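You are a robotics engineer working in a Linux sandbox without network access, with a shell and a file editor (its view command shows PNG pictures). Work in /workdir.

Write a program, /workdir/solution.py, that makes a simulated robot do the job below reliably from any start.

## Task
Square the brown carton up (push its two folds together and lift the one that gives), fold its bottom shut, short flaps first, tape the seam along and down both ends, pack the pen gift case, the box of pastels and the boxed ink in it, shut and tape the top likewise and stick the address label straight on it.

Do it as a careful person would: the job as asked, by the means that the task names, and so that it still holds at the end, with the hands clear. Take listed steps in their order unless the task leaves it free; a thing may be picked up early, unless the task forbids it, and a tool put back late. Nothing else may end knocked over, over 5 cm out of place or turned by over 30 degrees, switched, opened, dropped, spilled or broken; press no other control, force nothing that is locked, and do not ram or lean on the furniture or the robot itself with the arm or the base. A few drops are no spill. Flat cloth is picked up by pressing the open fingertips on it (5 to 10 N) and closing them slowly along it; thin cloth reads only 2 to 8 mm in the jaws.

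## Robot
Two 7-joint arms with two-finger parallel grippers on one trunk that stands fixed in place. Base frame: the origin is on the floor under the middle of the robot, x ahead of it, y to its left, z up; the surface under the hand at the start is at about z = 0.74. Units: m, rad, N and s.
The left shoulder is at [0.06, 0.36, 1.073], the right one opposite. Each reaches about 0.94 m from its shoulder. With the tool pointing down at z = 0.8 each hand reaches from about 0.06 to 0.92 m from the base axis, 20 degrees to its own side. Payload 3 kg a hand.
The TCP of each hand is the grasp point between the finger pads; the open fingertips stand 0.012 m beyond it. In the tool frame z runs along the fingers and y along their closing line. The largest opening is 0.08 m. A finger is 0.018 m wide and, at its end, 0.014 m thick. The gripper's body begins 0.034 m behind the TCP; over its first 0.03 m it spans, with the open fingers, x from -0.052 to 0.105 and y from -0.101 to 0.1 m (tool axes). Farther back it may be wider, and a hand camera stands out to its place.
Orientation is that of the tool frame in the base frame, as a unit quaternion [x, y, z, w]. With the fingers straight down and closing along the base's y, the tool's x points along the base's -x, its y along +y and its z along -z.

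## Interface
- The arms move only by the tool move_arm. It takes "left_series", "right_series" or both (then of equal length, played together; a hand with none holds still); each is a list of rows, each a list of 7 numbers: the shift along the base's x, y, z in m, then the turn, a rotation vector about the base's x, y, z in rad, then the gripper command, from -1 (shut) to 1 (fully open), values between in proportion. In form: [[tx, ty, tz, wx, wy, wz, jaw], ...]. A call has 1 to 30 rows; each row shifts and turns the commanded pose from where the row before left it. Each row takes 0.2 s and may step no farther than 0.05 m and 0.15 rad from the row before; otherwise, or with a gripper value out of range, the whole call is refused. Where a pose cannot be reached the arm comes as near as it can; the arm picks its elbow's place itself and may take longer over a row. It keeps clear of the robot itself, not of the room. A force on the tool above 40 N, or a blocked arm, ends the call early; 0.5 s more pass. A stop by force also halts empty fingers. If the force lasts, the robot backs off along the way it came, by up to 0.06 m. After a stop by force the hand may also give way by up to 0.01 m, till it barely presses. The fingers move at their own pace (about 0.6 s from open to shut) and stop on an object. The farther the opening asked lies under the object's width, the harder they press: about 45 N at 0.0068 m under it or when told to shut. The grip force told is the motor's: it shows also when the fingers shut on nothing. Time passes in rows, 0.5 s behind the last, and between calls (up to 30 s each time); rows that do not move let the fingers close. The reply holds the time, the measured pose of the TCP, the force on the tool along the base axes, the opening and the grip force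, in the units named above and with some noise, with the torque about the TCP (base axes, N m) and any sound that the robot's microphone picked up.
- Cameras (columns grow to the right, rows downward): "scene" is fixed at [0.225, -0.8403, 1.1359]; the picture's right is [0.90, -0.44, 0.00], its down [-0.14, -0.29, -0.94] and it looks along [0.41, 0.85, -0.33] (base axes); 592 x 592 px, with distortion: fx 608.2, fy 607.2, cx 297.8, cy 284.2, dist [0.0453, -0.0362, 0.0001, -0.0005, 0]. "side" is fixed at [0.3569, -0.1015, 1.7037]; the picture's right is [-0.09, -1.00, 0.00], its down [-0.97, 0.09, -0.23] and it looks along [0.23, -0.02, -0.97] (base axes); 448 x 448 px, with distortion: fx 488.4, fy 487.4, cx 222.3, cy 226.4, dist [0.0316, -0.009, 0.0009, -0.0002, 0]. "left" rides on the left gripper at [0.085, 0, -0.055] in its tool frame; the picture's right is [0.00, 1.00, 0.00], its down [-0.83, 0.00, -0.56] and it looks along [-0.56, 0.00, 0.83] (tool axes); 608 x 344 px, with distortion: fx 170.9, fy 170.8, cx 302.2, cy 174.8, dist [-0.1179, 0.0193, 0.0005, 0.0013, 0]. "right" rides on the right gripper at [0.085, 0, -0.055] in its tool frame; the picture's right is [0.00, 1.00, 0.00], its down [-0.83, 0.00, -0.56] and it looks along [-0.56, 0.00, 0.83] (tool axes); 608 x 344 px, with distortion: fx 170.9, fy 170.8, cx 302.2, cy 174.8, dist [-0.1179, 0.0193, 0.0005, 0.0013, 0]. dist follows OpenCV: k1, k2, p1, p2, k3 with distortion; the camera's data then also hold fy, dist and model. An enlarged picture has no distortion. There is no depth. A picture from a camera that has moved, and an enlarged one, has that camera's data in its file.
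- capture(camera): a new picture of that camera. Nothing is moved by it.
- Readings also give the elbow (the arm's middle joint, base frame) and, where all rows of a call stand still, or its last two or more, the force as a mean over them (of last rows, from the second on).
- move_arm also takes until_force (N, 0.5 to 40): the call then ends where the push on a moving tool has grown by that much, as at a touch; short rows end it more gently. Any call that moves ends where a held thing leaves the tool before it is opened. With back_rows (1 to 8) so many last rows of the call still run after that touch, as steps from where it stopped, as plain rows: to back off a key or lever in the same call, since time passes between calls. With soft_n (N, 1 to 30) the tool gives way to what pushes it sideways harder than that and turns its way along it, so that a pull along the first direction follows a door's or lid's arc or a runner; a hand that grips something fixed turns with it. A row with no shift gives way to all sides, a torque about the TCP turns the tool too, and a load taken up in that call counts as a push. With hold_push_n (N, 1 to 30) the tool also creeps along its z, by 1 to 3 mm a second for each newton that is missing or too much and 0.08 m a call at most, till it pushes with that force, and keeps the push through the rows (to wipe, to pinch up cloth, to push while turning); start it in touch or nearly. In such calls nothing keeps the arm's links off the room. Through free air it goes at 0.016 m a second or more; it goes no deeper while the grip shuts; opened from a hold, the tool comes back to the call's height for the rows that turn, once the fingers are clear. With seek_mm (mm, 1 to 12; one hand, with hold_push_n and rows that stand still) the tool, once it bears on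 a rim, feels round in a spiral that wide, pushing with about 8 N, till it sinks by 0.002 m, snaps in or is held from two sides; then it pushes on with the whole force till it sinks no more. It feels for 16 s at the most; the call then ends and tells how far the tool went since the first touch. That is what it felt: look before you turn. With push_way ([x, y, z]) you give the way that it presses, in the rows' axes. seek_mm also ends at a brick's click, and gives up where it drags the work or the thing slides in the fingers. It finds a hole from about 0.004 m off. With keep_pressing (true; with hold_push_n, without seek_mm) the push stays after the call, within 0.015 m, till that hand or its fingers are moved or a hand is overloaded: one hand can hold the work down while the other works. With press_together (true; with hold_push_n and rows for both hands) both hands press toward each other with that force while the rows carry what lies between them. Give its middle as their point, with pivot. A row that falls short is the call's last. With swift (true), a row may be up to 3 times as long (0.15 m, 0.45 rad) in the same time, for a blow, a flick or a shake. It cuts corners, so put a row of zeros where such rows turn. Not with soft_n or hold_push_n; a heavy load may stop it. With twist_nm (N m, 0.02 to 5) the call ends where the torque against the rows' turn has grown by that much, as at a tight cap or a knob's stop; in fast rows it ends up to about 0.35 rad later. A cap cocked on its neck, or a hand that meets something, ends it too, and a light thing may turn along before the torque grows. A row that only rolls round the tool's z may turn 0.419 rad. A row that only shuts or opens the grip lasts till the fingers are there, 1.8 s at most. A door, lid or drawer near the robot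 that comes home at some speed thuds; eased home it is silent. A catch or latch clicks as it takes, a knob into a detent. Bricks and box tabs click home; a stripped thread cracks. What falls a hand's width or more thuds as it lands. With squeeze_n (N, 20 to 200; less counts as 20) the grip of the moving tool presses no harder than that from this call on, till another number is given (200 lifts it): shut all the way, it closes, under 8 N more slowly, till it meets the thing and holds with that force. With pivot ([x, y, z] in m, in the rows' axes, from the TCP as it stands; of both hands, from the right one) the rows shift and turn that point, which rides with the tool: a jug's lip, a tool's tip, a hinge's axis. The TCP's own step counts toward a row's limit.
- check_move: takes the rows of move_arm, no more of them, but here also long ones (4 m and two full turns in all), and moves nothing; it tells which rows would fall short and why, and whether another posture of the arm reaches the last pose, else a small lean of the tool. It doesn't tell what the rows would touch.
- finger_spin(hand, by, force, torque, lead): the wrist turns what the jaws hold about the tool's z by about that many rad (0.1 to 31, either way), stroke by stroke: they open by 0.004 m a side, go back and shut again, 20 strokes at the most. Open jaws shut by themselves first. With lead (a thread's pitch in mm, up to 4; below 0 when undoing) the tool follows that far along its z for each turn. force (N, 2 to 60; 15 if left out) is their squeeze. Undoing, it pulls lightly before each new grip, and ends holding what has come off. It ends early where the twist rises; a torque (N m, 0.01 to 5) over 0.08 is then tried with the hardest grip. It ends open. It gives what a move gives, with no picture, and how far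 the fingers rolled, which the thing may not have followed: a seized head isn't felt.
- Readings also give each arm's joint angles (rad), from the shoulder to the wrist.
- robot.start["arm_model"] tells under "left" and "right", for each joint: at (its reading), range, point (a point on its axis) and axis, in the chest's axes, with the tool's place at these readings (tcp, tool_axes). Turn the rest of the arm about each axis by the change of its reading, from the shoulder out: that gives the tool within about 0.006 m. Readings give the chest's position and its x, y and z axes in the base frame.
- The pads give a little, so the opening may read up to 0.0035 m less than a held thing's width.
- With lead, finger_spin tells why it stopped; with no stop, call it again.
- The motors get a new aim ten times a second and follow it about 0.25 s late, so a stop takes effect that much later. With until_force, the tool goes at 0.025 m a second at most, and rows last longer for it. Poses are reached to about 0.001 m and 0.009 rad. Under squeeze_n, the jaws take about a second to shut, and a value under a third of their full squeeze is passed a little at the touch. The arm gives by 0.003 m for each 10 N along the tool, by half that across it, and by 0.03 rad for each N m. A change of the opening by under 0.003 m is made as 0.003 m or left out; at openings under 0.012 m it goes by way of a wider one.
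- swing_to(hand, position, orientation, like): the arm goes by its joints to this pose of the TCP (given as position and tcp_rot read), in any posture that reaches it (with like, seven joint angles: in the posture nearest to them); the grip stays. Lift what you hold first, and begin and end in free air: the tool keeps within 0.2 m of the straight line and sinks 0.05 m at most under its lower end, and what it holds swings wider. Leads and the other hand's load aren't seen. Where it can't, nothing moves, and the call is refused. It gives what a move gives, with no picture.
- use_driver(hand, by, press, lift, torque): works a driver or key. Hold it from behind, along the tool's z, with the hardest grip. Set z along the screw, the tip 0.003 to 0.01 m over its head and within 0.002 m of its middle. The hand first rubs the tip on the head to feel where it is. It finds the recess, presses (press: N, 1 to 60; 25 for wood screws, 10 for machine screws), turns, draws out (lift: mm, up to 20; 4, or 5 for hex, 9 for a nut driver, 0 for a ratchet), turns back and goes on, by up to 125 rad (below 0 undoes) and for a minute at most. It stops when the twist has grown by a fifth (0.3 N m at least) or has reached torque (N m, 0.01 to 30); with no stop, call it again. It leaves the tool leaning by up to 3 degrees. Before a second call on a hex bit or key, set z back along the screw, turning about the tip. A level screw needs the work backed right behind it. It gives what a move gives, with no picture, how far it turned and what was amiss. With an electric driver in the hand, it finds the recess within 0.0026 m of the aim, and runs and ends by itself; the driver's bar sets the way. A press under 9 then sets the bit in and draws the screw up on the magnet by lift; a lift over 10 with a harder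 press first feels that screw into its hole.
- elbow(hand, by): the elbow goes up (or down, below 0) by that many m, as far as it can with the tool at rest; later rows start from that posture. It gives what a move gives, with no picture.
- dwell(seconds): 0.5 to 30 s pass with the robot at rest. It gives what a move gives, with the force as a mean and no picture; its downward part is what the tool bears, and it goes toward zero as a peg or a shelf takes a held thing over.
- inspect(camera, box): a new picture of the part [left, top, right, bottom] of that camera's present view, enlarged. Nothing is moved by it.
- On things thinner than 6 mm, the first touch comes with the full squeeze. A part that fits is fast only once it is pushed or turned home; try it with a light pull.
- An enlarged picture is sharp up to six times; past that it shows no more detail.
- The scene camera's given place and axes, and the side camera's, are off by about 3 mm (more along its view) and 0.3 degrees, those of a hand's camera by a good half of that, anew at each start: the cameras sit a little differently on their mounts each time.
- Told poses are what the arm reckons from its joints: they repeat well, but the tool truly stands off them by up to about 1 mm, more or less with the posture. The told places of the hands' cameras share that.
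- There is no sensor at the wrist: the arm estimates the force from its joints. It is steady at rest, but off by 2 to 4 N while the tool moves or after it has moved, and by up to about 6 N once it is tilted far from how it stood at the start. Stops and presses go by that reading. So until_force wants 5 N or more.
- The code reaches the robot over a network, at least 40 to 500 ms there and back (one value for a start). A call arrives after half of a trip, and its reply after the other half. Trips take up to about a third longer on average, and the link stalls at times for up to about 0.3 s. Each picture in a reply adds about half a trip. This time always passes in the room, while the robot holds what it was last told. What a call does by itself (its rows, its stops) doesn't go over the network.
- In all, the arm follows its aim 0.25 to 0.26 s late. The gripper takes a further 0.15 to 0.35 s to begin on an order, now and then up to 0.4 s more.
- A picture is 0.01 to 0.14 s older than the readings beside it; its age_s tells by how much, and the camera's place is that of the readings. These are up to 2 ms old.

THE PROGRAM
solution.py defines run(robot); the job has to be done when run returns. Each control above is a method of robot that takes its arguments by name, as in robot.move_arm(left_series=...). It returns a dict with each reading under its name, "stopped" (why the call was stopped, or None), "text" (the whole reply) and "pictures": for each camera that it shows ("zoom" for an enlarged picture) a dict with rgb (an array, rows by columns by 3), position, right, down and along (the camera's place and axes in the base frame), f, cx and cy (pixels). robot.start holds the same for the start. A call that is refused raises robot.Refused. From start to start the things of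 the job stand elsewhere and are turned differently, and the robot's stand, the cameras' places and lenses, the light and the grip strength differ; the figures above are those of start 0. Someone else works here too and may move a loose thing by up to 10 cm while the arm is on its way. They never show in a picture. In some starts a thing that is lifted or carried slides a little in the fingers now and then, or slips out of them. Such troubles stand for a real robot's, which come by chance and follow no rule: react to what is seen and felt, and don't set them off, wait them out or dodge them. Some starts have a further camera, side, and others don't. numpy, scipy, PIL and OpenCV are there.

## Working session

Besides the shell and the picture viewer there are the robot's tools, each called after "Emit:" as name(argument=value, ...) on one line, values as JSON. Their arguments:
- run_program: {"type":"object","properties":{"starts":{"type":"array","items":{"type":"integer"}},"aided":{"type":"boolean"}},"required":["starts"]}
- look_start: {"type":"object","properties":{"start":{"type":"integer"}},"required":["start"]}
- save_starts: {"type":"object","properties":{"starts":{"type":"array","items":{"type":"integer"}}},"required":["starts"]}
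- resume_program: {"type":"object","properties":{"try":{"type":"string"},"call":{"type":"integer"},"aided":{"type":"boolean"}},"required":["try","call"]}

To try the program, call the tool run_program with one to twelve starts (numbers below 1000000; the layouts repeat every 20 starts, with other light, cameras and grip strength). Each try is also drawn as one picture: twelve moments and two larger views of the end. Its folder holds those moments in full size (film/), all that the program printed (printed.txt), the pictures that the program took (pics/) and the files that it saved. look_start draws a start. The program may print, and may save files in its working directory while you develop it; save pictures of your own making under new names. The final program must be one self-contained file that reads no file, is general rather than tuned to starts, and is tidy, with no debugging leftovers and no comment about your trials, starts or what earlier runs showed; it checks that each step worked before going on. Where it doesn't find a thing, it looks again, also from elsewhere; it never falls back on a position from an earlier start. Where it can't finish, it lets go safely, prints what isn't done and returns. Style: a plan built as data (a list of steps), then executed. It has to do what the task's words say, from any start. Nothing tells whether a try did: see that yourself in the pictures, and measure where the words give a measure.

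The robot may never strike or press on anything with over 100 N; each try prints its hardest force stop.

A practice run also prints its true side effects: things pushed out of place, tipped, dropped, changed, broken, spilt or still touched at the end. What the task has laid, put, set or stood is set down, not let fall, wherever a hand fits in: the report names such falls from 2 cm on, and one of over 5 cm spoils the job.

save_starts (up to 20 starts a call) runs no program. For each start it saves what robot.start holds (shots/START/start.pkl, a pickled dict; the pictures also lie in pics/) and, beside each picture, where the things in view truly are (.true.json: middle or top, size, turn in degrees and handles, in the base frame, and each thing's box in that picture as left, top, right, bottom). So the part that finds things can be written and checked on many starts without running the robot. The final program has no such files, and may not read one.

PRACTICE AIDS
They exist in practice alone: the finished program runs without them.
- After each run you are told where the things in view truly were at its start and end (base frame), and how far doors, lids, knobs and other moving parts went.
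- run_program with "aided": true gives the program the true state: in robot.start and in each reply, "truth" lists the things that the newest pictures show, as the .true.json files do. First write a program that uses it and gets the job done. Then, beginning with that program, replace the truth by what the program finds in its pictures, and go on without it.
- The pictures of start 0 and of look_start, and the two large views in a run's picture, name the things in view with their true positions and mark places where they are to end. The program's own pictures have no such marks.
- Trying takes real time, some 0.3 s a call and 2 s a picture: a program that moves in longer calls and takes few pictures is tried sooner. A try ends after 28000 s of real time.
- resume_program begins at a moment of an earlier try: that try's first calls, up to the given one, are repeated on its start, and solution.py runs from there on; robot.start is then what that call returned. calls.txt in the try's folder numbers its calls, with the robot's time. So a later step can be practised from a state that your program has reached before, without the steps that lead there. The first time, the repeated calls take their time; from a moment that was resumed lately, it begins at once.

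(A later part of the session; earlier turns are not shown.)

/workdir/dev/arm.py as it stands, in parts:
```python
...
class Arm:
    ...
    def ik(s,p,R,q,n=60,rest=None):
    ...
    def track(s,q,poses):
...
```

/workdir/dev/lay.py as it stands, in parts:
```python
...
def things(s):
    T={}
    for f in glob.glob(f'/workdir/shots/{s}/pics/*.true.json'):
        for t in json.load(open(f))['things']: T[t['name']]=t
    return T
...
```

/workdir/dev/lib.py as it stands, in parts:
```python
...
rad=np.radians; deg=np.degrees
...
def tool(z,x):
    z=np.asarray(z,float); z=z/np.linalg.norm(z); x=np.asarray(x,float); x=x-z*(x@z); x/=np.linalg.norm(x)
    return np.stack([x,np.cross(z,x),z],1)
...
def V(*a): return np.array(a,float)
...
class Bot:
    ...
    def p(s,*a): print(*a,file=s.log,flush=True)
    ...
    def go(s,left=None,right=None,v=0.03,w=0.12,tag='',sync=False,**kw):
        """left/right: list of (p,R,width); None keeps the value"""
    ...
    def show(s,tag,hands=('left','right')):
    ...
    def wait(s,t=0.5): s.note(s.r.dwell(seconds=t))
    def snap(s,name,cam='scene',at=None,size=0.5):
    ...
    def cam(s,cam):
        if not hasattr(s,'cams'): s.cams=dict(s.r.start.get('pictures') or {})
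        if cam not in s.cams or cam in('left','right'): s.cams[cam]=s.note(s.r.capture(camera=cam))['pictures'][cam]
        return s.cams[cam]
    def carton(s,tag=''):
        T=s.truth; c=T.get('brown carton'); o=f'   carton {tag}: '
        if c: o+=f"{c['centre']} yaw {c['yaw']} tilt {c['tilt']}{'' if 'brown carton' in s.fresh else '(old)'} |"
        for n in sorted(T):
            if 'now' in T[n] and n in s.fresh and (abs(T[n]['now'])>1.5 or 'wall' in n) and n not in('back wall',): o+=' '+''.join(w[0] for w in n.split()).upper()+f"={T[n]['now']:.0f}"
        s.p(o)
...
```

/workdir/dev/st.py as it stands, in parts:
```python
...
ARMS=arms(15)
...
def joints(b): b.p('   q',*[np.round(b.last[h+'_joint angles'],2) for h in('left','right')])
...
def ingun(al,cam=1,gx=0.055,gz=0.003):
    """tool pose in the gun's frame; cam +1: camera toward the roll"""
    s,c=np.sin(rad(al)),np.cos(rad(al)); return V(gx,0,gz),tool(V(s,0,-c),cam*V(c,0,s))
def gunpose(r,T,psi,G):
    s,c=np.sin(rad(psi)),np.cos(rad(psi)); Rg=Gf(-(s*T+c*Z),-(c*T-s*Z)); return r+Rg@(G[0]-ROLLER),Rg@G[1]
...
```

```bash
cd /workdir; dev/see 4 0.6
```

```text
/workdir/runs/048_start15
[356] look |L 559,-60,926 e0,-1,0 0d F0,2,-2 |R 456,-371,1088 e0,0,0 0d F2,-2,7 o26.8/42
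[360] seam |R 456,-315,1085 e0,1,11 3d F0,-2,36 o28.1/42
   carton : [0.384, -0.318, 0.859] yaw -91.0 tilt 90 | BBF=91 FBF=91 LBF=101 LW=89 RBF=99 RW=89
[365] past |R 456,-264,1089 e0,2,9 1d F0,0,32 o26.8/42
   carton : [0.384, -0.3, 0.872] yaw -91.0 tilt 90 | BBF=91 FBF=91 LBF=101 LW=89 RBF=99 RW=89
[368] past |R 456,-233,1091 e1,3,11 0d F0,2,36 o25.0/42
   carton : [0.384, -0.287, 0.879] yaw -91.0 tilt 90 | BBF=91 FBF=91 LBF=105 LW=89 RBF=100 RW=89
   q [ 0.43  0.5   0.2   1.78  0.43  0.94 -1.9 ] [-0.37 -0.86  0.95  2.79  2.27  0.23 -1.22]
[371] low |R 456,-231,1095 e0,0,0 0d F1,1,13 o22.3/42 STOP row 2 (right hand): F passed its limit at 44 N (
ABORT 
```

View /workdir/tmp/v.png

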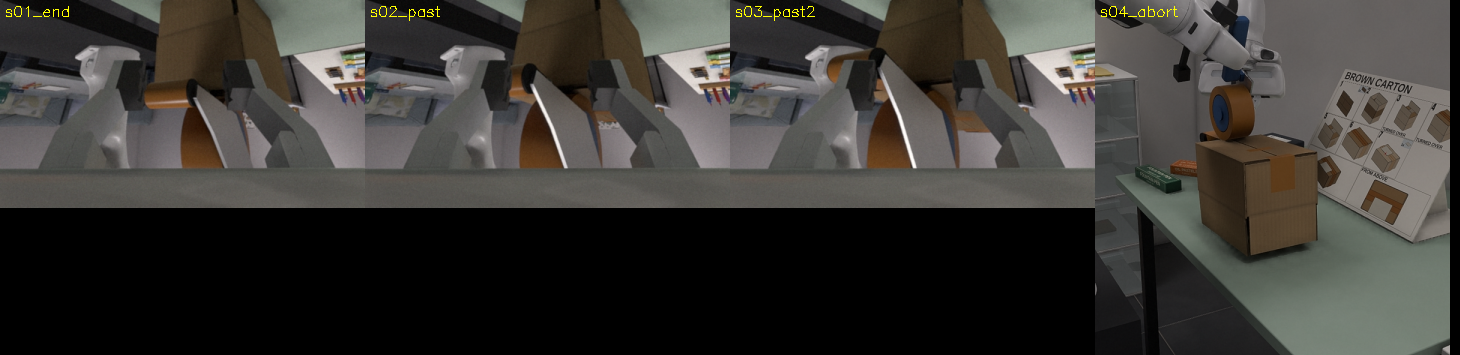

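```bash
cd /workdir; diff <(tail -19 runs/046_start15/calls.txt) <(sed -n 126,144p runs/047_start15/calls.txt) | grep '^[<>]' | awk '{printf "%s%s:%s ",$1,$2,$3}'; cat > solution.py <<'E'
import sys; sys.path.insert(0,'/workdir/dev')
from st import *
@guard
def run(b):
    M=V(0.459,-0.32,0.859); u=V(0.01,-1,0); G=ingun(30); T=-u; top=M[2]+0.0496
    P=lambda a,z,psi:gunpose(V(M[0],M[1],top)+a*T+z*Z,T,psi,G)
    b.go(left=(b.cmd['left'][0]-0.006*Z,),v=0.003,tag='re'); b.cam('left'); b.carton()
    L=(None,)
    b.go(right=P(-0.122,0.02,-45),left=L,v=0.004,tag='high')
    b.go(right=P(-0.095,0.022,-15),left=L,v=0.004,w=0.05,tag='over')
    b.go(right=P(-0.095,0.0145,-15),left=L,v=0.003,tag='down'); b.carton()
    b.go(right=P(-0.02,0.0145,-10),left=L,v=0.004,tag='seam'); b.carton()
    E=V(M[0],M[1],top)+0.13*T
    c=V(0.66,-0.02,0.96); d=E-c; d/=np.linalg.norm(d); R=tool(V(0,0,-1)-0.1*d,-d)
    b.go(left=[(b.cmd['left'][0]+0.02*Z,),(V(.55,.0,1.03),R),(c-R@V(0.085,0,-0.055),R)],right=L,tag='away')
    def sn(n): b.snap(n,'left',at=E,size=0.2); b.carton()
    b.go(right=P(0.10,0.0145,-10),v=0.004,tag='seam'); sn('end')
    b.go(right=[P(0.112,0.016,-10),P(0.15,0.016,-10)],v=0.004,tag='past'); sn('past')
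    b.go(right=P(0.18,0.016,-10),v=0.004,tag='past'); sn('past2'); joints(b)
    b.go(right=P(0.18,0.0,-10),v=0.004,tag='low'); sn('low')
    b.go(right=P(0.183,-0.015,-10),v=0.004,tag='low'); sn('low2')
    b.go(right=P(0.20,-0.03,-10),v=0.004,tag='low'); sn('low3'); b.wait(2); sn('rest'); b.snap('sc',at=E,size=0.35)
E
```

```text
<136:338.1 >136:338.0 <138:341.1 <139:341.5 <140:344.5 <141:347.6 <142:348.0 >138:341.0 >139:341.4 >140:344.4 >141:347.5 >142:347.9 <144:351.8 >144:351.7 
```

Emit:
resume_program(try="045_start15", call=126, aided=true)

```text
start 15: the program ran to its end; ended at 372 s after 31 calls; force stops 0; side effects: parcel gun is still touched; picture: runs/049_start15/film.png
truly, at the start (base frame, m): brown carton middle [0.477, -0.254, 0.742], turned -92.0 degrees; pen gift case middle [0.391, 0.054, 0.753], turned -81.0 degrees; brown carton inside top [0.435, -0.253, 0.813], turned -92.0 degrees; box of pastels middle [0.493, 0.088, 0.752], turned -50.0 degrees; boxed ink middle [0.499, -0.033, 0.766], turned 167.0 degrees; address label middle [0.676, 0.021, 0.815], turned -76.0 degrees; brown carton back top flap middle [0.555, -0.398, 0.751], turned to 0.0 degrees (shut 90.0, open 0.0); brown carton right top flap middle [0.55, -0.432, 0.744], turned to -0.0 degrees (shut 90.0, open 0.0); brown carton back wall middle [0.471, -0.394, 0.751], turned to 178.0 degrees (shut 90.0, open 0.0); brown carton right wall middle [0.47, -0.429, 0.744], turned to 2.0 degrees (shut 90.0, open 0.0); blue tape gun middle [0.609, -0.6, 0.769], turned 2.0 degrees; label feeder middle [0.702, 0.027, 0.777], turned -76.0 degrees; brown carton back bottom flap middle [0.388, -0.391, 0.751], turned to 0.0 degrees (shut 90.0, open 0.0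); brown carton right bottom flap middle [0.39, -0.426, 0.744], turned to -0.0 degrees (shut 90.0, open 0.0); brown carton front top flap middle [0.561, -0.258, 0.742], turned to 0.0 degrees (shut 90.0, open 0.0); carton leaflet middle [0.791, -0.285, 0.873], turned -90.0 degrees
truly, at the end (base frame, m): brown carton middle [0.388, -0.32, 0.859], turned -89.0 degrees; pen gift case middle [0.391, 0.054, 0.753], turned -81.0 degrees; brown carton inside top [0.459, -0.319, 0.901], turned -89.0 degrees; box of pastels middle [0.493, 0.088, 0.752], turned -50.0 degrees; boxed ink middle [0.498, -0.029, 0.766], turned 168.0 degrees; address label middle [0.676, 0.021, 0.815], turned -76.0 degrees; blue tape gun middle [0.463, -0.204, 1.014], turned 93.0 degrees; label feeder middle [0.702, 0.027, 0.777], turned -76.0 degrees; brown carton front bottom flap middle [0.423, -0.32, 0.907], turned to 90.4 degrees (shut 90.0, open 0.0); brown carton back bottom flap middle [0.496, -0.321, 0.907], turned to 90.4 degrees (shut 90.0, open 0.0); brown carton left wall middle [0.458, -0.213, 0.859], turned to 89.0 degrees (shut 90.0, open 0.0); brown carton left top flap middle [0.458, -0.213, 0.779], turned to 0.0 degrees (shut 90.0, open 0.0); brown carton back wall middle [0.531, -0.32, 0.859], turned to 91.0 degrees (shut 90.0, open 0.0); brown carton right bottom flap middle [0.461, -0.391, 0.902], turned to 92.1 degrees (shut 90.0, open 0.0); carton leaflet middle [0.791, -0.285, 0.873], turned -90.0 degrees; brown carton right wall middle [0.461, -0.427, 0.859], turned to 89.0 degrees (shut 90.0, open 0.0)
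truly, parts that move: brown carton back top flap turns from 90 (shut) to 0 (open) degrees: 0 at the start, 0 to 2.4 on the way, 1.6 at the end; brown carton right top flap turns from 90 (shut) to 0 (open) degrees: -0 at the start, -0 to -0 on the way, -0 at the end; brown carton back wall turns from 90 (shut) to 0 (open) degrees: 178 at the start, 91 to 178 on the way, 91 at the end; brown carton right wall turns from 90 (shut) to 0 (open) degrees: 2 at the start, 2 to 89 on the way, 89 at the end; brown carton back bottom flap turns from 90 (shut) to 0 (open) degrees: 0 at the start, 0 to 90.5 on the way, 90.4 at the end; brown carton right bottom flap turns from 90 (shut) to 0 (open) degrees: -0 at the start, -0 to 92.1 on the way, 92.1 at the end; brown carton front top flap turns from 90 (shut) to 0 (open) degrees: 0 at the start, -0.4 to 0.1 on the way, -0.3 at the end; brown carton left bottom flap turns from 90 (shut) to 0 (open) degrees: 91.5 at the start, 91.5 to 91.5 on the way, 91.5 at the end
```

```bash
cd /workdir; dev/see 4 0.6
```

```text
/workdir/runs/049_start15
[320] re |L 460,-260,922 e0,0,3 0d F-1,2,10
   carton : [0.388, -0.32, 0.859] yaw -89.0 tilt 90 | BBF=90 BTF=2 FBF=90 LBF=92 LW=89 RBF=92
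[323] high |L 461,-260,922 e1,0,3 0d F0,2,10 |R 458,-593,1028 e-1,2,-1 1d F1,3,-6 o22.1/42 heard:rip
[330] over |L 461,-260,922 e1,0,3 0d F0,2,9 |R 458,-494,1095 e0,3,1 1d F-1,2,-6 o22.1/42
[332] down |L 461,-260,922 e1,0,3 0d F0,2,9 |R 458,-494,1089 e0,3,2 1d F0,0,1 o22.1/42
   carton : [0.389, -0.32, 0.859] yaw -89.0 tilt 90 | BBF=90 BTF=2 FBF=90 LBF=92 LW=89 RBF=92
[337] seam |L 461,-260,922 e1,0,3 0d F0,1,9 |R 458,-405,1095 e1,3,2 2d F0,2,1 o22.1/41 heard:rip, rip, rip, rip, rip
   carton : [0.389, -0.32, 0.859] yaw -89.0 tilt 90 | BBF=90 BTF=2 FBF=90 LBF=92 LW=89 RBF=92
[341] away |L 599,-71,894 e0,0,-3 0d F-1,2,-1 |R 458,-405,1095 e1,3,2 2d F-1,2,0 o22.1/42
[349] seam |R 458,-283,1094 e3,4,1 1d F1,1,-3 o22.1/42
   carton : [0.388, -0.32, 0.859] yaw -89.0 tilt 90 | BBF=90 BTF=2 FBF=90 LW=89 RBF=92 RW=89
[354] past |R 458,-234,1095 e3,4,1 1d F1,1,-5 o22.1/42
   carton : [0.388, -0.32, 0.859] yaw -89.0 tilt 90 | BBF=90 BTF=2 FBF=90 LW=89 RBF=92
[358] past |R 458,-204,1095 e3,4,1 1d F-1,1,-6 o22.1/42
   carton : [0.388, -0.32, 0.859] yaw -89.0 tilt 90 | BBF=90 BTF=2 FBF=90 LW=89 RBF=92
   q [ 0.47  0.64  0.26  1.64 -0.33  0.89 -1.55] [-0.41 -0.86  1.1   2.73  2.13  0.11 -1.1 ]
[361] low |R 458,-203,1079 e3,4,1 1d F0,1,-5 o22.1/42
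   carton : [0.388, -0.32, 0.859] yaw -89.0 tilt 90 | BBF=90 BTF=2 FBF=90 LW=89 RBF=92
[364] low |R 459,-200,1065 e4,4,1 1d F0,2,-7 o22.1/42
   carton : [0.388, -0.32, 0.859] yaw -89.0 tilt 90 | BBF=90 BTF=2 FBF=90 LW=89 RBF=92
[366] low |R 459,-195,1060 e4,-8,12 1d F-1,2,-5 o22.1/42
   carton : [0.388, -0.32, 0.859] yaw -89.0 tilt 90 | BBF=90 BTF=2 FBF=90 LW=89 RBF=92
   carton : [0.388, -0.32, 0.859] yaw -89.0 tilt 90 | BBF=90 BTF=2 FBF=90 LW=89 RBF=92
```

View /workdir/tmp/v.png

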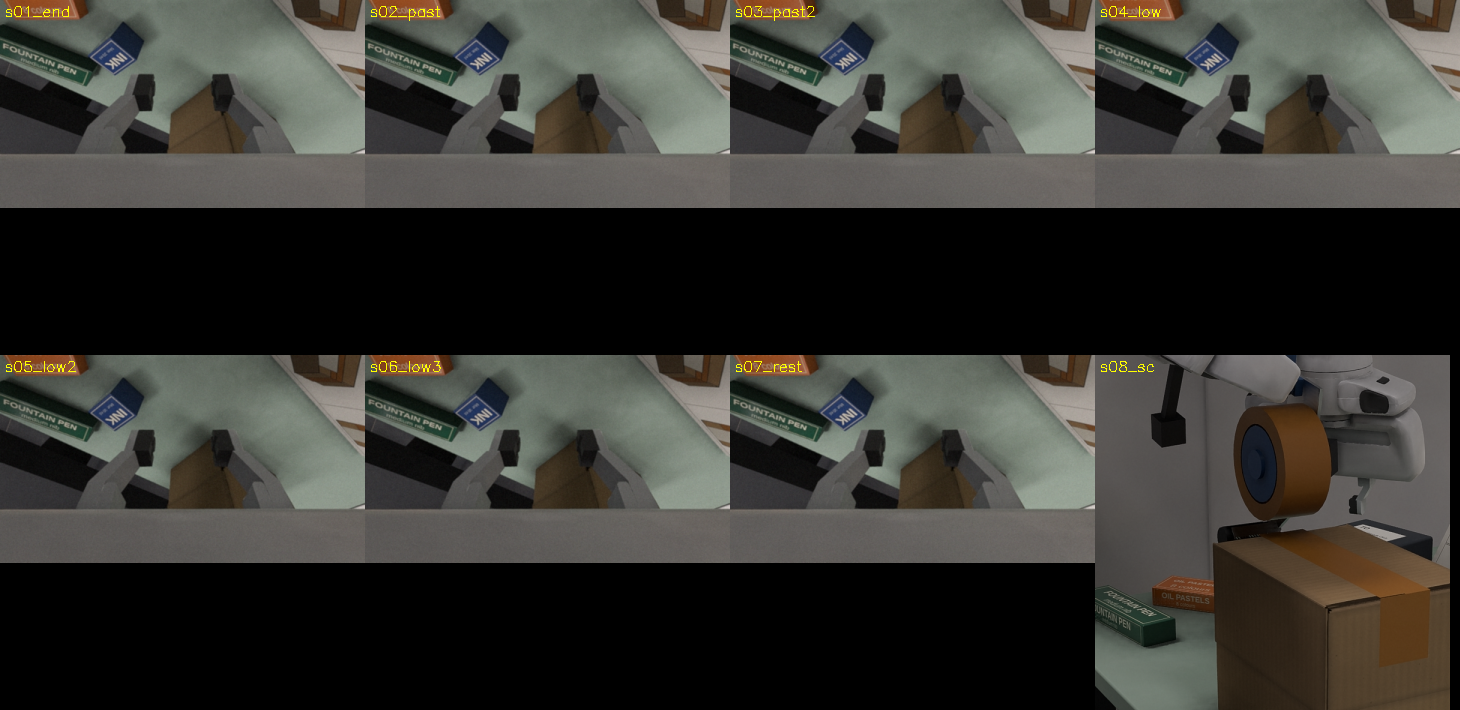

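```bash
cd /workdir; tail -2 runs/049_start15/calls.txt | tr '\n' ';'; cat >> dev/st.py <<'E'
def lookp(c,E,tilt=35):
    d=E-c; d[2]=0; d/=np.linalg.norm(d); R=tool(-Z+np.tan(rad(tilt))*d,-d); return (c-R@V(0.085,0,-0.055),R)
E
cat > solution.py <<'E'
import sys; sys.path.insert(0,'/workdir/dev')
from st import *
@guard
def run(b):
    M=V(0.459,-0.32,0.859); u=V(0.01,-1,0); G=ingun(30); T=-u; top=M[2]+0.0496
    P=lambda a,z,psi:gunpose(V(M[0],M[1],top)+a*T+z*Z,T,psi,G)
    E=V(M[0],M[1],top)+0.14*T; b.show('start')
    b.go(left=lookp(V(0.66,-0.04,0.98),E,30),tag='look')
    def sn(n): b.snap(n,'left',at=E,size=0.13); b.carton()
    sn('now')
    b.go(right=P(0.17,0.03,-10),v=0.004,tag='up'); sn('up'); joints(b)
    b.go(right=P(0.17,0.03,-30),v=0.004,tag='lean'); sn('lean'); joints(b)
    b.go(right=P(0.2,0.03,-45),v=0.004,tag='lean'); sn('lean'); joints(b)
E
```

```text
156 371.3 s inspect;157 371.9 s inspect;
```

Emit:
resume_program(try="049_start15", call=157, aided=true)

```text
start 15: the program ran to its end; ended at 390 s after 13 calls; force stops 0; side effects: parcel gun is still touched; picture: runs/050_start15/film.png
truly, at the start (base frame, m): brown carton middle [0.477, -0.254, 0.742], turned -92.0 degrees; pen gift case middle [0.391, 0.054, 0.753], turned -81.0 degrees; brown carton inside top [0.435, -0.253, 0.813], turned -92.0 degrees; box of pastels middle [0.493, 0.088, 0.752], turned -50.0 degrees; boxed ink middle [0.499, -0.033, 0.766], turned 167.0 degrees; address label middle [0.676, 0.021, 0.815], turned -76.0 degrees; brown carton back top flap middle [0.555, -0.398, 0.751], turned to 0.0 degrees (shut 90.0, open 0.0); brown carton right top flap middle [0.55, -0.432, 0.744], turned to -0.0 degrees (shut 90.0, open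 0.0); brown carton back wall middle [0.471, -0.394, 0.751], turned to 178.0 degrees (shut 90.0, open 0.0); brown carton right wall middle [0.47, -0.429, 0.744], turned to 2.0 degrees (shut 90.0, open 0.0); blue tape gun middle [0.609, -0.6, 0.769], turned 2.0 degrees; label feeder middle [0.702, 0.027, 0.777], turned -76.0 degrees; brown carton back bottom flap middle [0.388, -0.391, 0.751], turned to 0.0 degrees (shut 90.0, open 0.0); brown carton right bottom flap middle [0.39, -0.426, 0.744], turned to -0.0 degrees (shut 90.0, open 0.0); brown carton front top flap middle [0.561, -0.258, 0.742], turned to 0.0 degrees (shut 90.0, open 0.0); carton leaflet middle [0.791, -0.285, 0.873], turned -90.0 degrees
truly, at the end (base frame, m): brown carton middle [0.388, -0.32, 0.859], turned -89.0 degrees; pen gift case middle [0.391, 0.054, 0.753], turned -81.0 degrees; brown carton inside top [0.459, -0.319, 0.901], turned -89.0 degrees; box of pastels middle [0.493, 0.088, 0.752], turned -50.0 degrees; boxed ink middle [0.498, -0.029, 0.766], turned 168.0 degrees; address label middle [0.676, 0.021, 0.815], turned -76.0 degrees; blue tape gun middle [0.458, -0.254, 0.996], turned 91.0 degrees; brown carton left bottom flap middle [0.458, -0.249, 0.902], turned to 91.5 degrees (shut 90.0, open 0.0); brown carton front bottom flap middle [0.423, -0.32, 0.907], turned to 90.4 degrees (shut 90.0, open 0.0); brown carton back bottom flap middle [0.496, -0.321, 0.907], turned to 90.4 degrees (shut 90.0, open 0.0); brown carton right bottom flap middle [0.461, -0.391, 0.902], turned to 92.1 degrees (shut 90.0, open 0.0); brown carton left wall middle [0.458, -0.213, 0.859], turned to 89.0 degrees (shut 90.0, open 0.0); brown carton back wall middle [0.531, -0.32, 0.859], turned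 to 91.0 degrees (shut 90.0, open 0.0); brown carton right wall middle [0.461, -0.427, 0.859], turned to 89.0 degrees (shut 90.0, open 0.0); brown carton left top flap middle [0.458, -0.213, 0.779], turned to 0.0 degrees (shut 90.0, open 0.0); label feeder middle [0.702, 0.027, 0.777], turned -76.0 degrees
truly, parts that move: brown carton back top flap turns from 90 (shut) to 0 (open) degrees: 0 at the start, 0 to 1.6 on the way, 1.6 at the end; brown carton right top flap turns from 90 (shut) to 0 (open) degrees: -0 at the start, -0 to -0 on the way, -0 at the end; brown carton back wall turns from 90 (shut) to 0 (open) degrees: 178 at the start, 91 to 178 on the way, 91 at the end; brown carton right wall turns from 90 (shut) to 0 (open) degrees: 2 at the start, 2 to 89 on the way, 89 at the end; brown carton back bottom flap turns from 90 (shut) to 0 (open) degrees: 0 at the start, 0 to 90.5 on the way, 90.4 at the end; brown carton right bottom flap turns from 90 (shut) to 0 (open) degrees: -0 at the start, -0 to 92.1 on the way, 92.1 at the end; brown carton front top flap turns from 90 (shut) to 0 (open) degrees: 0 at the start, -0.4 to 0.1 on the way, -0.3 at the end; brown carton left bottom flap turns from 90 (shut) to 0 (open) degrees: 91.5 at the start, 91.5 to 91.5 on the way, 91.5 at the end
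```

```bash
cd /workdir; dev/see 2 1.0
```

```text
/workdir/runs/050_start15
[372] start |L 599,-71,893 e0,0,0 0d F0,2,-1 |R 459,-195,1060 e0,0,0 0d F-1,2,-5 o22.1/42
[375] look |L 577,-98,975 e0,0,0 0d F0,0,-2
   carton : [0.388, -0.32, 0.859] yaw -89.0 tilt 90 | BBF=90 BTF=2 FBF=90 LBF=92 LW=89 RBF=92
[380] up |R 454,-218,1108 e-1,0,-1 1d F0,1,-5 o22.1/42
   carton : [0.388, -0.32, 0.859] yaw -89.0 tilt 90 | BBF=90 BTF=2 FBF=90 LBF=92 LW=89 RBF=92
   q [ 0.2   0.72  0.55  1.4   0.15  1.28 -1.93] [-0.34 -0.83  1.01  2.75  2.05  0.06 -1.09]
[385] lean |R 454,-272,1074 e-2,0,-1 0d F1,2,-5 o22.1/42
   carton : [0.388, -0.32, 0.859] yaw -89.0 tilt 90 | BBF=90 FBF=90 LBF=92 LW=89 RBF=92 RW=89
   q [ 0.2   0.72  0.55  1.4   0.15  1.28 -1.93] [-0.42 -0.91  0.86  2.91  2.3   0.46 -1.2 ]
[389] lean |R 455,-273,1038 e-1,-1,-1 0d F0,3,-6 o22.1/42 heard:snap
   carton : [0.388, -0.32, 0.859] yaw -89.0 tilt 90 | BBF=90 FBF=90 LBF=92 LW=89 RBF=92 RW=89
   q [ 0.2   0.72  0.55  1.4   0.15  1.28 -1.93] [-0.47 -0.83  0.83  2.97  2.5   0.67 -1.26]
```

View /workdir/tmp/v.png

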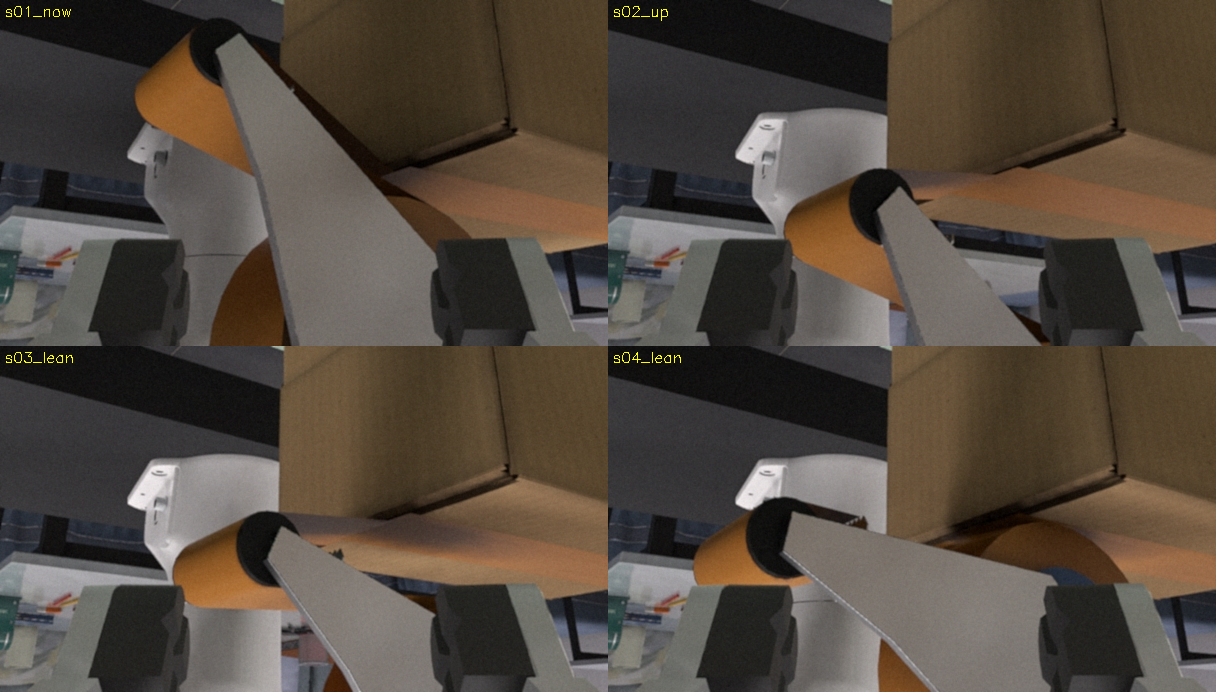

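```bash
cd /workdir; tail -2 runs/050_start15/calls.txt | tr '\n' ';'; cat > solution.py <<'E'
import sys; sys.path.insert(0,'/workdir/dev')
from st import *
@guard
def run(b):
    M=V(0.459,-0.32,0.859); u=V(0.01,-1,0); G=ingun(30); T=-u; top=M[2]+0.0496
    P=lambda a,z,psi:gunpose(V(M[0],M[1],top)+a*T+z*Z,T,psi,G)
    E=V(M[0],M[1],top)+0.12*T; b.show('start')
    def sn(n): b.snap(n,'left',at=E,size=0.13); b.carton()
    b.go(right=P(0.2,0.06,-30),v=0.01,tag='up'); sn('up'); joints(b)
    b.go(right=P(0.0,0.08,-15),v=0.01,tag='up'); sn('up'); joints(b)
    b.wait(5); sn('later')
    b.go(left=lookp(V(0.56,0.02,0.98),E,30),tag='look'); sn('end'); b.snap('sc',at=E,size=0.3)
E
```

```text
169 389.4 s capture;170 390.0 s inspect;
```

Emit:
resume_program(try="050_start15", call=170, aided=true)

```text
start 15: the program ran to its end; ended at 411 s after 14 calls; force stops 0; side effects: parcel gun is still touched; picture: runs/051_start15/film.png
truly, at the start (base frame, m): brown carton middle [0.477, -0.254, 0.742], turned -92.0 degrees; pen gift case middle [0.391, 0.054, 0.753], turned -81.0 degrees; brown carton inside top [0.435, -0.253, 0.813], turned -92.0 degrees; box of pastels middle [0.493, 0.088, 0.752], turned -50.0 degrees; boxed ink middle [0.499, -0.033, 0.766], turned 167.0 degrees; address label middle [0.676, 0.021, 0.815], turned -76.0 degrees; brown carton back top flap middle [0.555, -0.398, 0.751], turned to 0.0 degrees (shut 90.0, open 0.0); brown carton right top flap middle [0.55, -0.432, 0.744], turned to -0.0 degrees (shut 90.0, open 0.0); brown carton back wall middle [0.471, -0.394, 0.751], turned to 178.0 degrees (shut 90.0, open 0.0); brown carton right wall middle [0.47, -0.429, 0.744], turned to 2.0 degrees (shut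 90.0, open 0.0); blue tape gun middle [0.609, -0.6, 0.769], turned 2.0 degrees; label feeder middle [0.702, 0.027, 0.777], turned -76.0 degrees; brown carton back bottom flap middle [0.388, -0.391, 0.751], turned to 0.0 degrees (shut 90.0, open 0.0); brown carton right bottom flap middle [0.39, -0.426, 0.744], turned to -0.0 degrees (shut 90.0, open 0.0); brown carton front top flap middle [0.561, -0.258, 0.742], turned to 0.0 degrees (shut 90.0, open 0.0); carton leaflet middle [0.791, -0.285, 0.873], turned -90.0 degrees
truly, at the end (base frame, m): brown carton middle [0.388, -0.32, 0.859], turned -89.0 degrees; pen gift case middle [0.391, 0.054, 0.753], turned -81.0 degrees; brown carton inside top [0.459, -0.319, 0.901], turned -89.0 degrees; box of pastels middle [0.493, 0.088, 0.752], turned -50.0 degrees; boxed ink middle [0.498, -0.029, 0.766], turned 168.0 degrees; address label middle [0.676, 0.021, 0.815], turned -76.0 degrees; blue tape gun middle [0.461, -0.407, 1.106], turned 92.0 degrees; brown carton left wall middle [0.458, -0.213, 0.859], turned to 89.0 degrees (shut 90.0, open 0.0); brown carton left bottom flap middle [0.458, -0.249, 0.902], turned to 91.5 degrees (shut 90.0, open 0.0); brown carton left top flap middle [0.458, -0.213, 0.779], turned to 0.0 degrees (shut 90.0, open 0.0); brown carton right bottom flap middle [0.461, -0.391, 0.902], turned to 92.1 degrees (shut 90.0, open 0.0); brown carton back bottom flap middle [0.496, -0.321, 0.907], turned to 90.4 degrees (shut 90.0, open 0.0); brown carton front bottom flap middle [0.423, -0.32, 0.907], turned to 90.4 degrees (shut 90.0, open 0.0); brown carton back wall middle [0.531, -0.32, 0.859], turned to 91.0 degrees (shut 90.0, open 0.0); label feeder middle [0.702, 0.027, 0.777],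 turned -76.0 degrees; brown carton right wall middle [0.461, -0.427, 0.859], turned to 89.0 degrees (shut 90.0, open 0.0)
truly, parts that move: brown carton back top flap turns from 90 (shut) to 0 (open) degrees: 0 at the start, 0 to 1.6 on the way, 1.6 at the end; brown carton right top flap turns from 90 (shut) to 0 (open) degrees: -0 at the start, -0 to -0 on the way, -0 at the end; brown carton back wall turns from 90 (shut) to 0 (open) degrees: 178 at the start, 91 to 178 on the way, 91 at the end; brown carton right wall turns from 90 (shut) to 0 (open) degrees: 2 at the start, 2 to 89 on the way, 89 at the end; brown carton back bottom flap turns from 90 (shut) to 0 (open) degrees: 0 at the start, 0 to 90.4 on the way, 90.4 at the end; brown carton right bottom flap turns from 90 (shut) to 0 (open) degrees: -0 at the start, -0 to 92.1 on the way, 92.1 at the end; brown carton front top flap turns from 90 (shut) to 0 (open) degrees: 0 at the start, 0 to 0.4 on the way, 0.4 at the end; brown carton front bottom flap turns from 90 (shut) to 0 (open) degrees: 90.4 at the start, 90.4 to 90.4 on the way, 90.4 at the end
```

```bash
cd /workdir; dev/see 3 0.8
```

```text
/workdir/runs/051_start15
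[390] start |L 577,-98,976 e0,0,0 0d F1,0,-1 |R 454,-273,1039 e0,0,0 0d F0,2,-7 o22.1/42
[393] up |R 456,-241,1104 e1,0,-1 0d F0,0,-8 o22.1/42
   carton : [0.388, -0.32, 0.859] yaw -89.0 tilt 90 | BBF=90 BTF=2 FBF=90 LBF=92 LW=89 RBF=92
   q [ 0.2   0.72  0.55  1.4   0.15  1.28 -1.93] [-0.34 -0.9   0.84  2.83  2.21  0.33 -1.08]
[399] up |R 458,-402,1153 e1,1,1 0d F-1,3,-6 o22.1/41
   carton : [0.388, -0.32, 0.859] yaw -89.0 tilt 90 | BBF=90 FBF=90 LBF=92 LW=89 RBF=92 RW=89
   q [ 0.2   0.72  0.55  1.4   0.15  1.28 -1.93] [-0.46 -0.92  0.41  2.88  1.59  0.46 -1.16]
   carton : [0.388, -0.32, 0.859] yaw -89.0 tilt 90 | BBF=90 FBF=90 LBF=92 LW=89 RBF=92 RW=89
[409] look |L 518,-72,974 e0,0,-1 1d F1,1,-2
   carton : [0.388, -0.32, 0.859] yaw -89.0 tilt 90 | BBF=90 FBF=90 LBF=92 LW=89 RBF=92 RW=89
```

View /workdir/tmp/v.png

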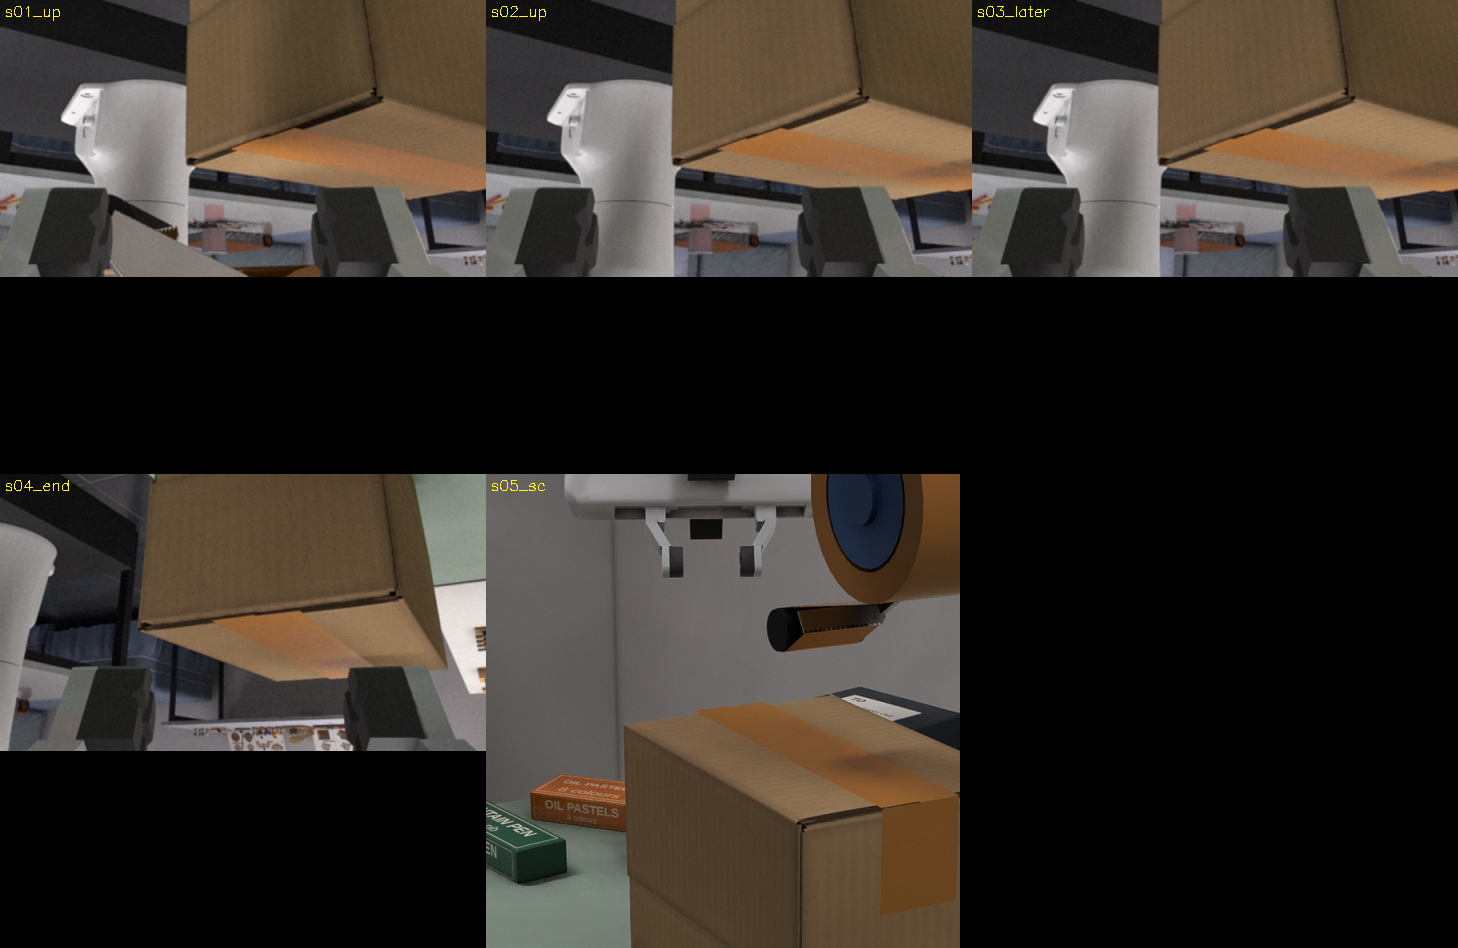

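```bash
cd /workdir; python - <<'E'
import sys; sys.path.insert(0,'/workdir/dev')
from lay import things
import numpy as np
for s in range(20):
    T=things(s); o=f'{s:2d}'
    for k,n in(('brown carton','C'),('blue tape gun','G'),('carton leaflet','Lf'),('label feeder','F'),('pen gift case','pen'),('box of pastels','pas'),('boxed ink','ink')):
        t=T.get(k); o+=f" {n} {t['centre'][0]*100:.0f},{t['centre'][1]*100:.0f},{t['yaw']:.0f}" if t else f' {n} -'
    print(o)
E
python dev/lay.py
```

```text
 0 C 56,-18,-53 G - Lf - F 73,3,-85 pen 47,8,-85 pas 59,12,54 ink 62,0,-173
 1 C 51,-25,-97 G 54,-62,4 Lf - F 58,5,-82 pen 37,6,68 pas 49,-7,26 ink 61,-11,92
 2 C 50,-16,-10 G 59,-40,-3 Lf - F - pen 45,21,-87 pas 55,18,-108 ink 60,3,36
 3 C 56,-18,-110 G - Lf - F 63,2,-84 pen 38,5,-110 pas 54,15,157 ink 48,3,99
 4 C - G 60,-58,0 Lf 74,-29,-88 F - pen 40,2,-98 pas 51,8,-27 ink 51,-2,-173
 5 C 46,-7,-88 G 50,-41,18 Lf 78,-18,-88 F 61,18,-56 pen 32,18,-91 pas 42,19,80 ink 48,9,-159
 6 C 61,-21,-105 G 70,-55,-3 Lf - F 72,8,-94 pen 48,10,59 pas 60,2,-100 ink 46,-3,-167
 7 C 44,-12,-90 G - Lf 78,-19,-90 F 59,15,-90 pen 35,12,-93 pas 45,17,-32 ink 46,5,-64
 8 C 46,-24,-46 G - Lf - F 64,6,-87 pen 36,-2,-94 pas 49,4,95 ink 46,-6,24
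 9 C 54,-17,-90 G - Lf - F - pen 45,8,-93 pas 56,17,-178 ink 54,1,-84
10 C 47,-14,-96 G - Lf 79,-17,-85 F 60,11,-91 pen 32,8,-116 pas 50,19,-91 ink 50,5,-5
11 C 57,-26,-91 G - Lf - F 67,-0,-104 pen 44,6,-104 pas 56,7,-92 ink 54,-6,165
12 C 48,-9,-88 G - Lf - F 67,21,-87 pen 37,21,-95 pas 48,24,-71 ink 56,12,-131
13 C 52,-31,-65 G - Lf - F 70,2,-101 pen 42,-4,-80 pas 57,-4,88 ink 66,-13,-26
14 C 60,-12,-120 G 65,-51,18 Lf - F 76,10,-85 pen 48,10,-102 pas 61,7,-55 ink 76,-6,-30
15 C 48,-25,-92 G 61,-60,2 Lf 79,-28,-90 F 70,3,-76 pen 39,5,-81 pas 49,9,-50 ink 50,-3,167
16 C 59,-17,-90 G - Lf - F 74,10,-90 pen 50,8,-93 pas 60,12,-86 ink 63,3,76
17 C 51,-22,-117 G 47,-59,12 Lf 82,-32,-91 F 62,6,-82 pen 32,0,113 pas 43,7,14 ink 43,-5,-176
18 C 47,-25,-70 G 59,-62,15 Lf - F 64,1,-94 pen 42,-3,113 pas 53,7,-79 ink 63,-17,-23
19 C 58,-25,-124 G 56,-57,23 Lf - F 68,8,-89 pen 42,5,96 pas 52,2,66 ink 65,-6,116
(1190, 1500, 3)
```

View /workdir/tmp/v.png

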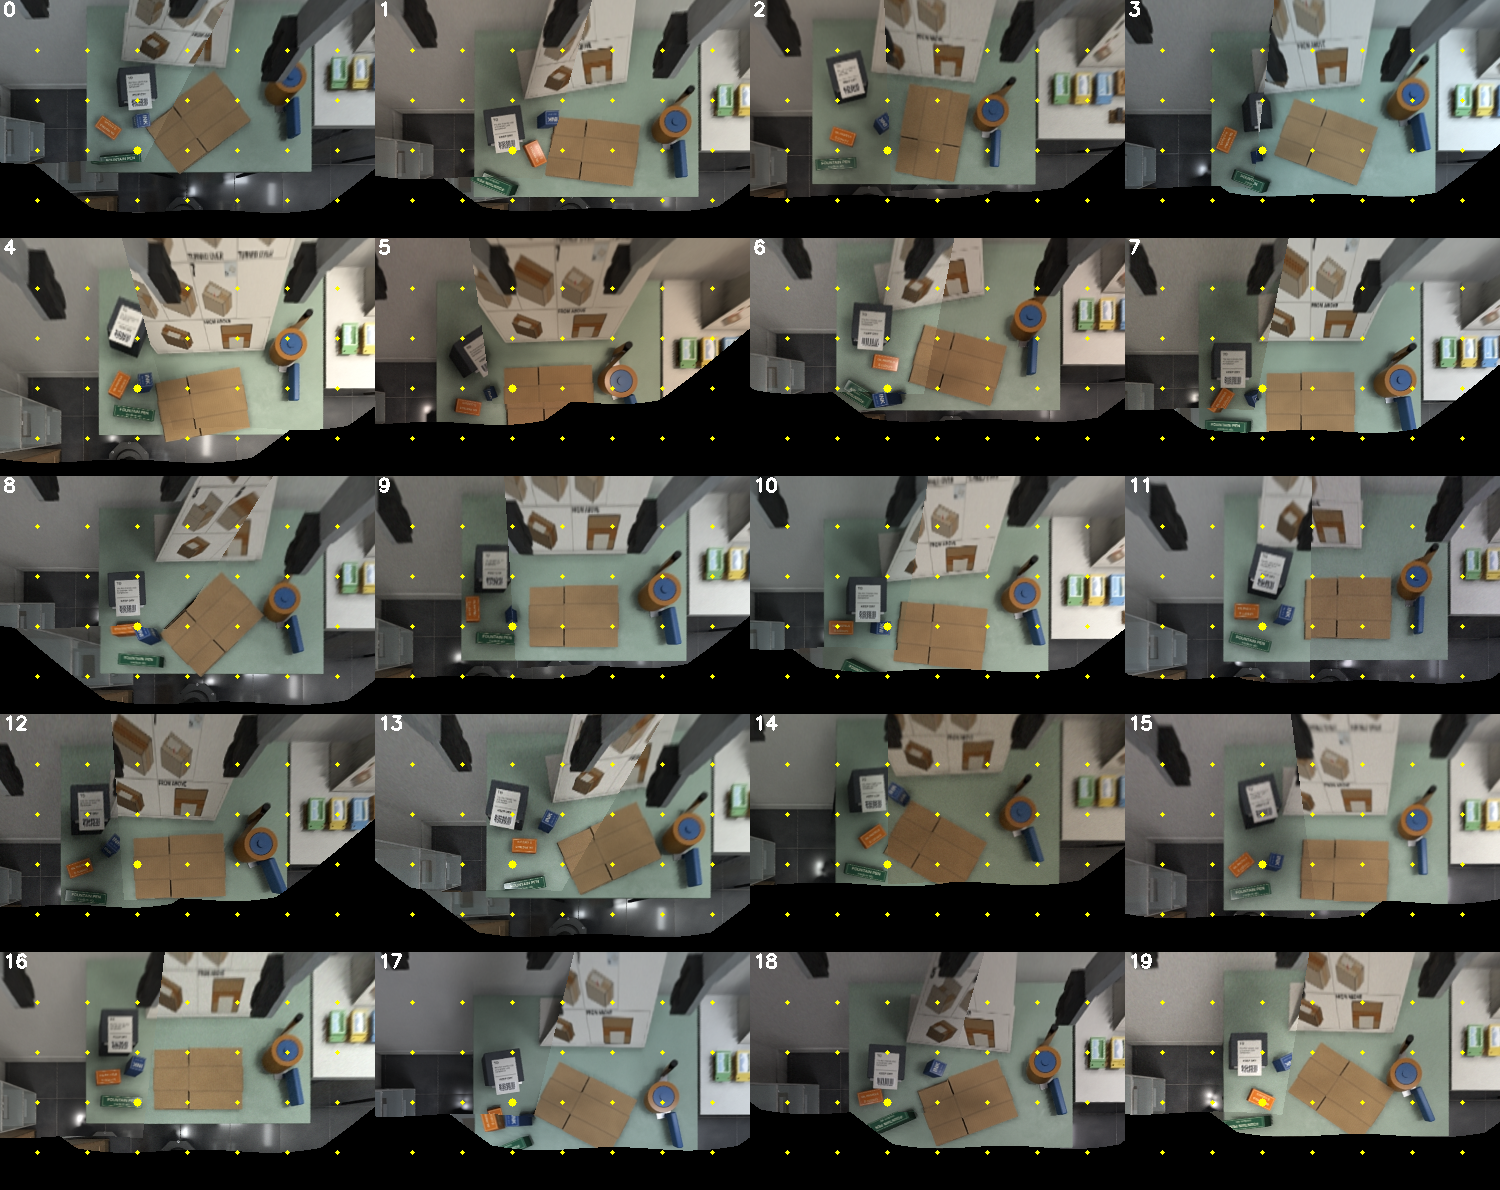

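```bash
cd /workdir; cat > tmp/ks.py <<'E'
import sys; sys.path.insert(0,'/workdir/dev')
from st import *
from multiprocessing import Pool
A=ARMS['right']
way=[(-.12,-.05,-35),(-.12,0,-35),(-.108,.012,-15),(0,.012,0),(.108,.012,25),(.12,0,60),(.12,-.05,62),(.125,-.055,45)]
def ev(a):
    x,y,top,be,al=a; T=V(np.cos(rad(be)),np.sin(rad(be)),0); G=ingun(al)
    ps=[gunpose(V(x,y,top)+s*T+z*Z,T,psi,G) for s,z,psi in way]; best=(-1,None); seen=[]
    for seed in([-.5,0,0,2.3,1.4,1.2,-1.3],[-.5,.4,0,2,.8,2,0],[0,.5,0,1.8,0,2.5,-1],[0,0,0,2.3,-1.4,1.2,1.3],[-.5,0,0,2.3,1.4,1.2,1.3]):
        q,e,m=A.ik(*ps[3],seed)
        if e>2e-3 or any(np.abs(q-s).max()<0.4 for s in seen): continue
        seen.append(q); o=A.track(q,ps[2::-1])[::-1]+A.track(q,ps[3:])
        if max(r[1] for r in o)>2e-3: continue
        sc=min(min(r[2] for r in o),min(r[0][5] for r in o))
        if sc>best[0]: best=(sc,q)
    return best[0]
if __name__=='__main__':
    with Pool(2) as p:
        for al in(0,28):
          for be in(105,120,135,150,210,225,240):
            cs=[(x,y,top,be,al) for y in(-.1,-.3) for x in(.42,.5,.58,.66) for top in(.909,.839)]
            r=p.map(ev,cs); print(al,be,' '.join(f'{min(r[i],r[i+1]):5.2f}'+(' |' if i==6 else '') for i in range(0,16,2)),flush=True)
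E
time python tmp/ks.py
```

```text
0 105 -1.00 -1.00 -1.00 -1.00 | -1.00 -1.00 -1.00 -1.00
0 120 -1.00 -1.00 -1.00 -1.00 | -1.00 -1.00 -1.00 -1.00
0 135 -1.00 -1.00 -1.00 -1.00 | -1.00 -1.00 -1.00 -1.00
0 150 -1.00 -1.00 -1.00 -1.00 | -1.00 -1.00 -1.00 -1.00
0 210 -1.00 -1.00 -1.00 -1.00 |  0.00 -1.00 -1.00 -1.00
0 225 -1.00 -1.00 -1.00 -1.00 |  0.00  0.12 -1.00 -1.00
0 240  0.00 -1.00 -1.00 -1.00 |  0.19 -1.00 -1.00 -1.00
28 105  0.10  0.07  0.07  0.02 | -1.00  0.04  0.03 -0.33
28 120 -0.04 -0.32 -0.48 -0.12 | -0.38 -0.05  0.09 -1.00
28 135 -0.40  0.08 -1.00 -1.00 | -1.00 -1.00 -1.00 -1.00
28 150 -0.02  0.08 -1.00 -1.00 | -1.00 -1.00 -1.00 -1.00
28 210 -1.00 -1.00 -1.00 -1.00 |  0.11 -1.00 -1.00 -1.00
28 225  0.01 -1.00 -1.00 -1.00 | -1.00 -1.00 -1.00 -1.00
28 240 -1.00 -1.00 -1.00 -1.00 |  0.00 -1.00 -1.00 -1.00
real	0m20.060s
user	0m36.715s
sys	0m0.157s
```

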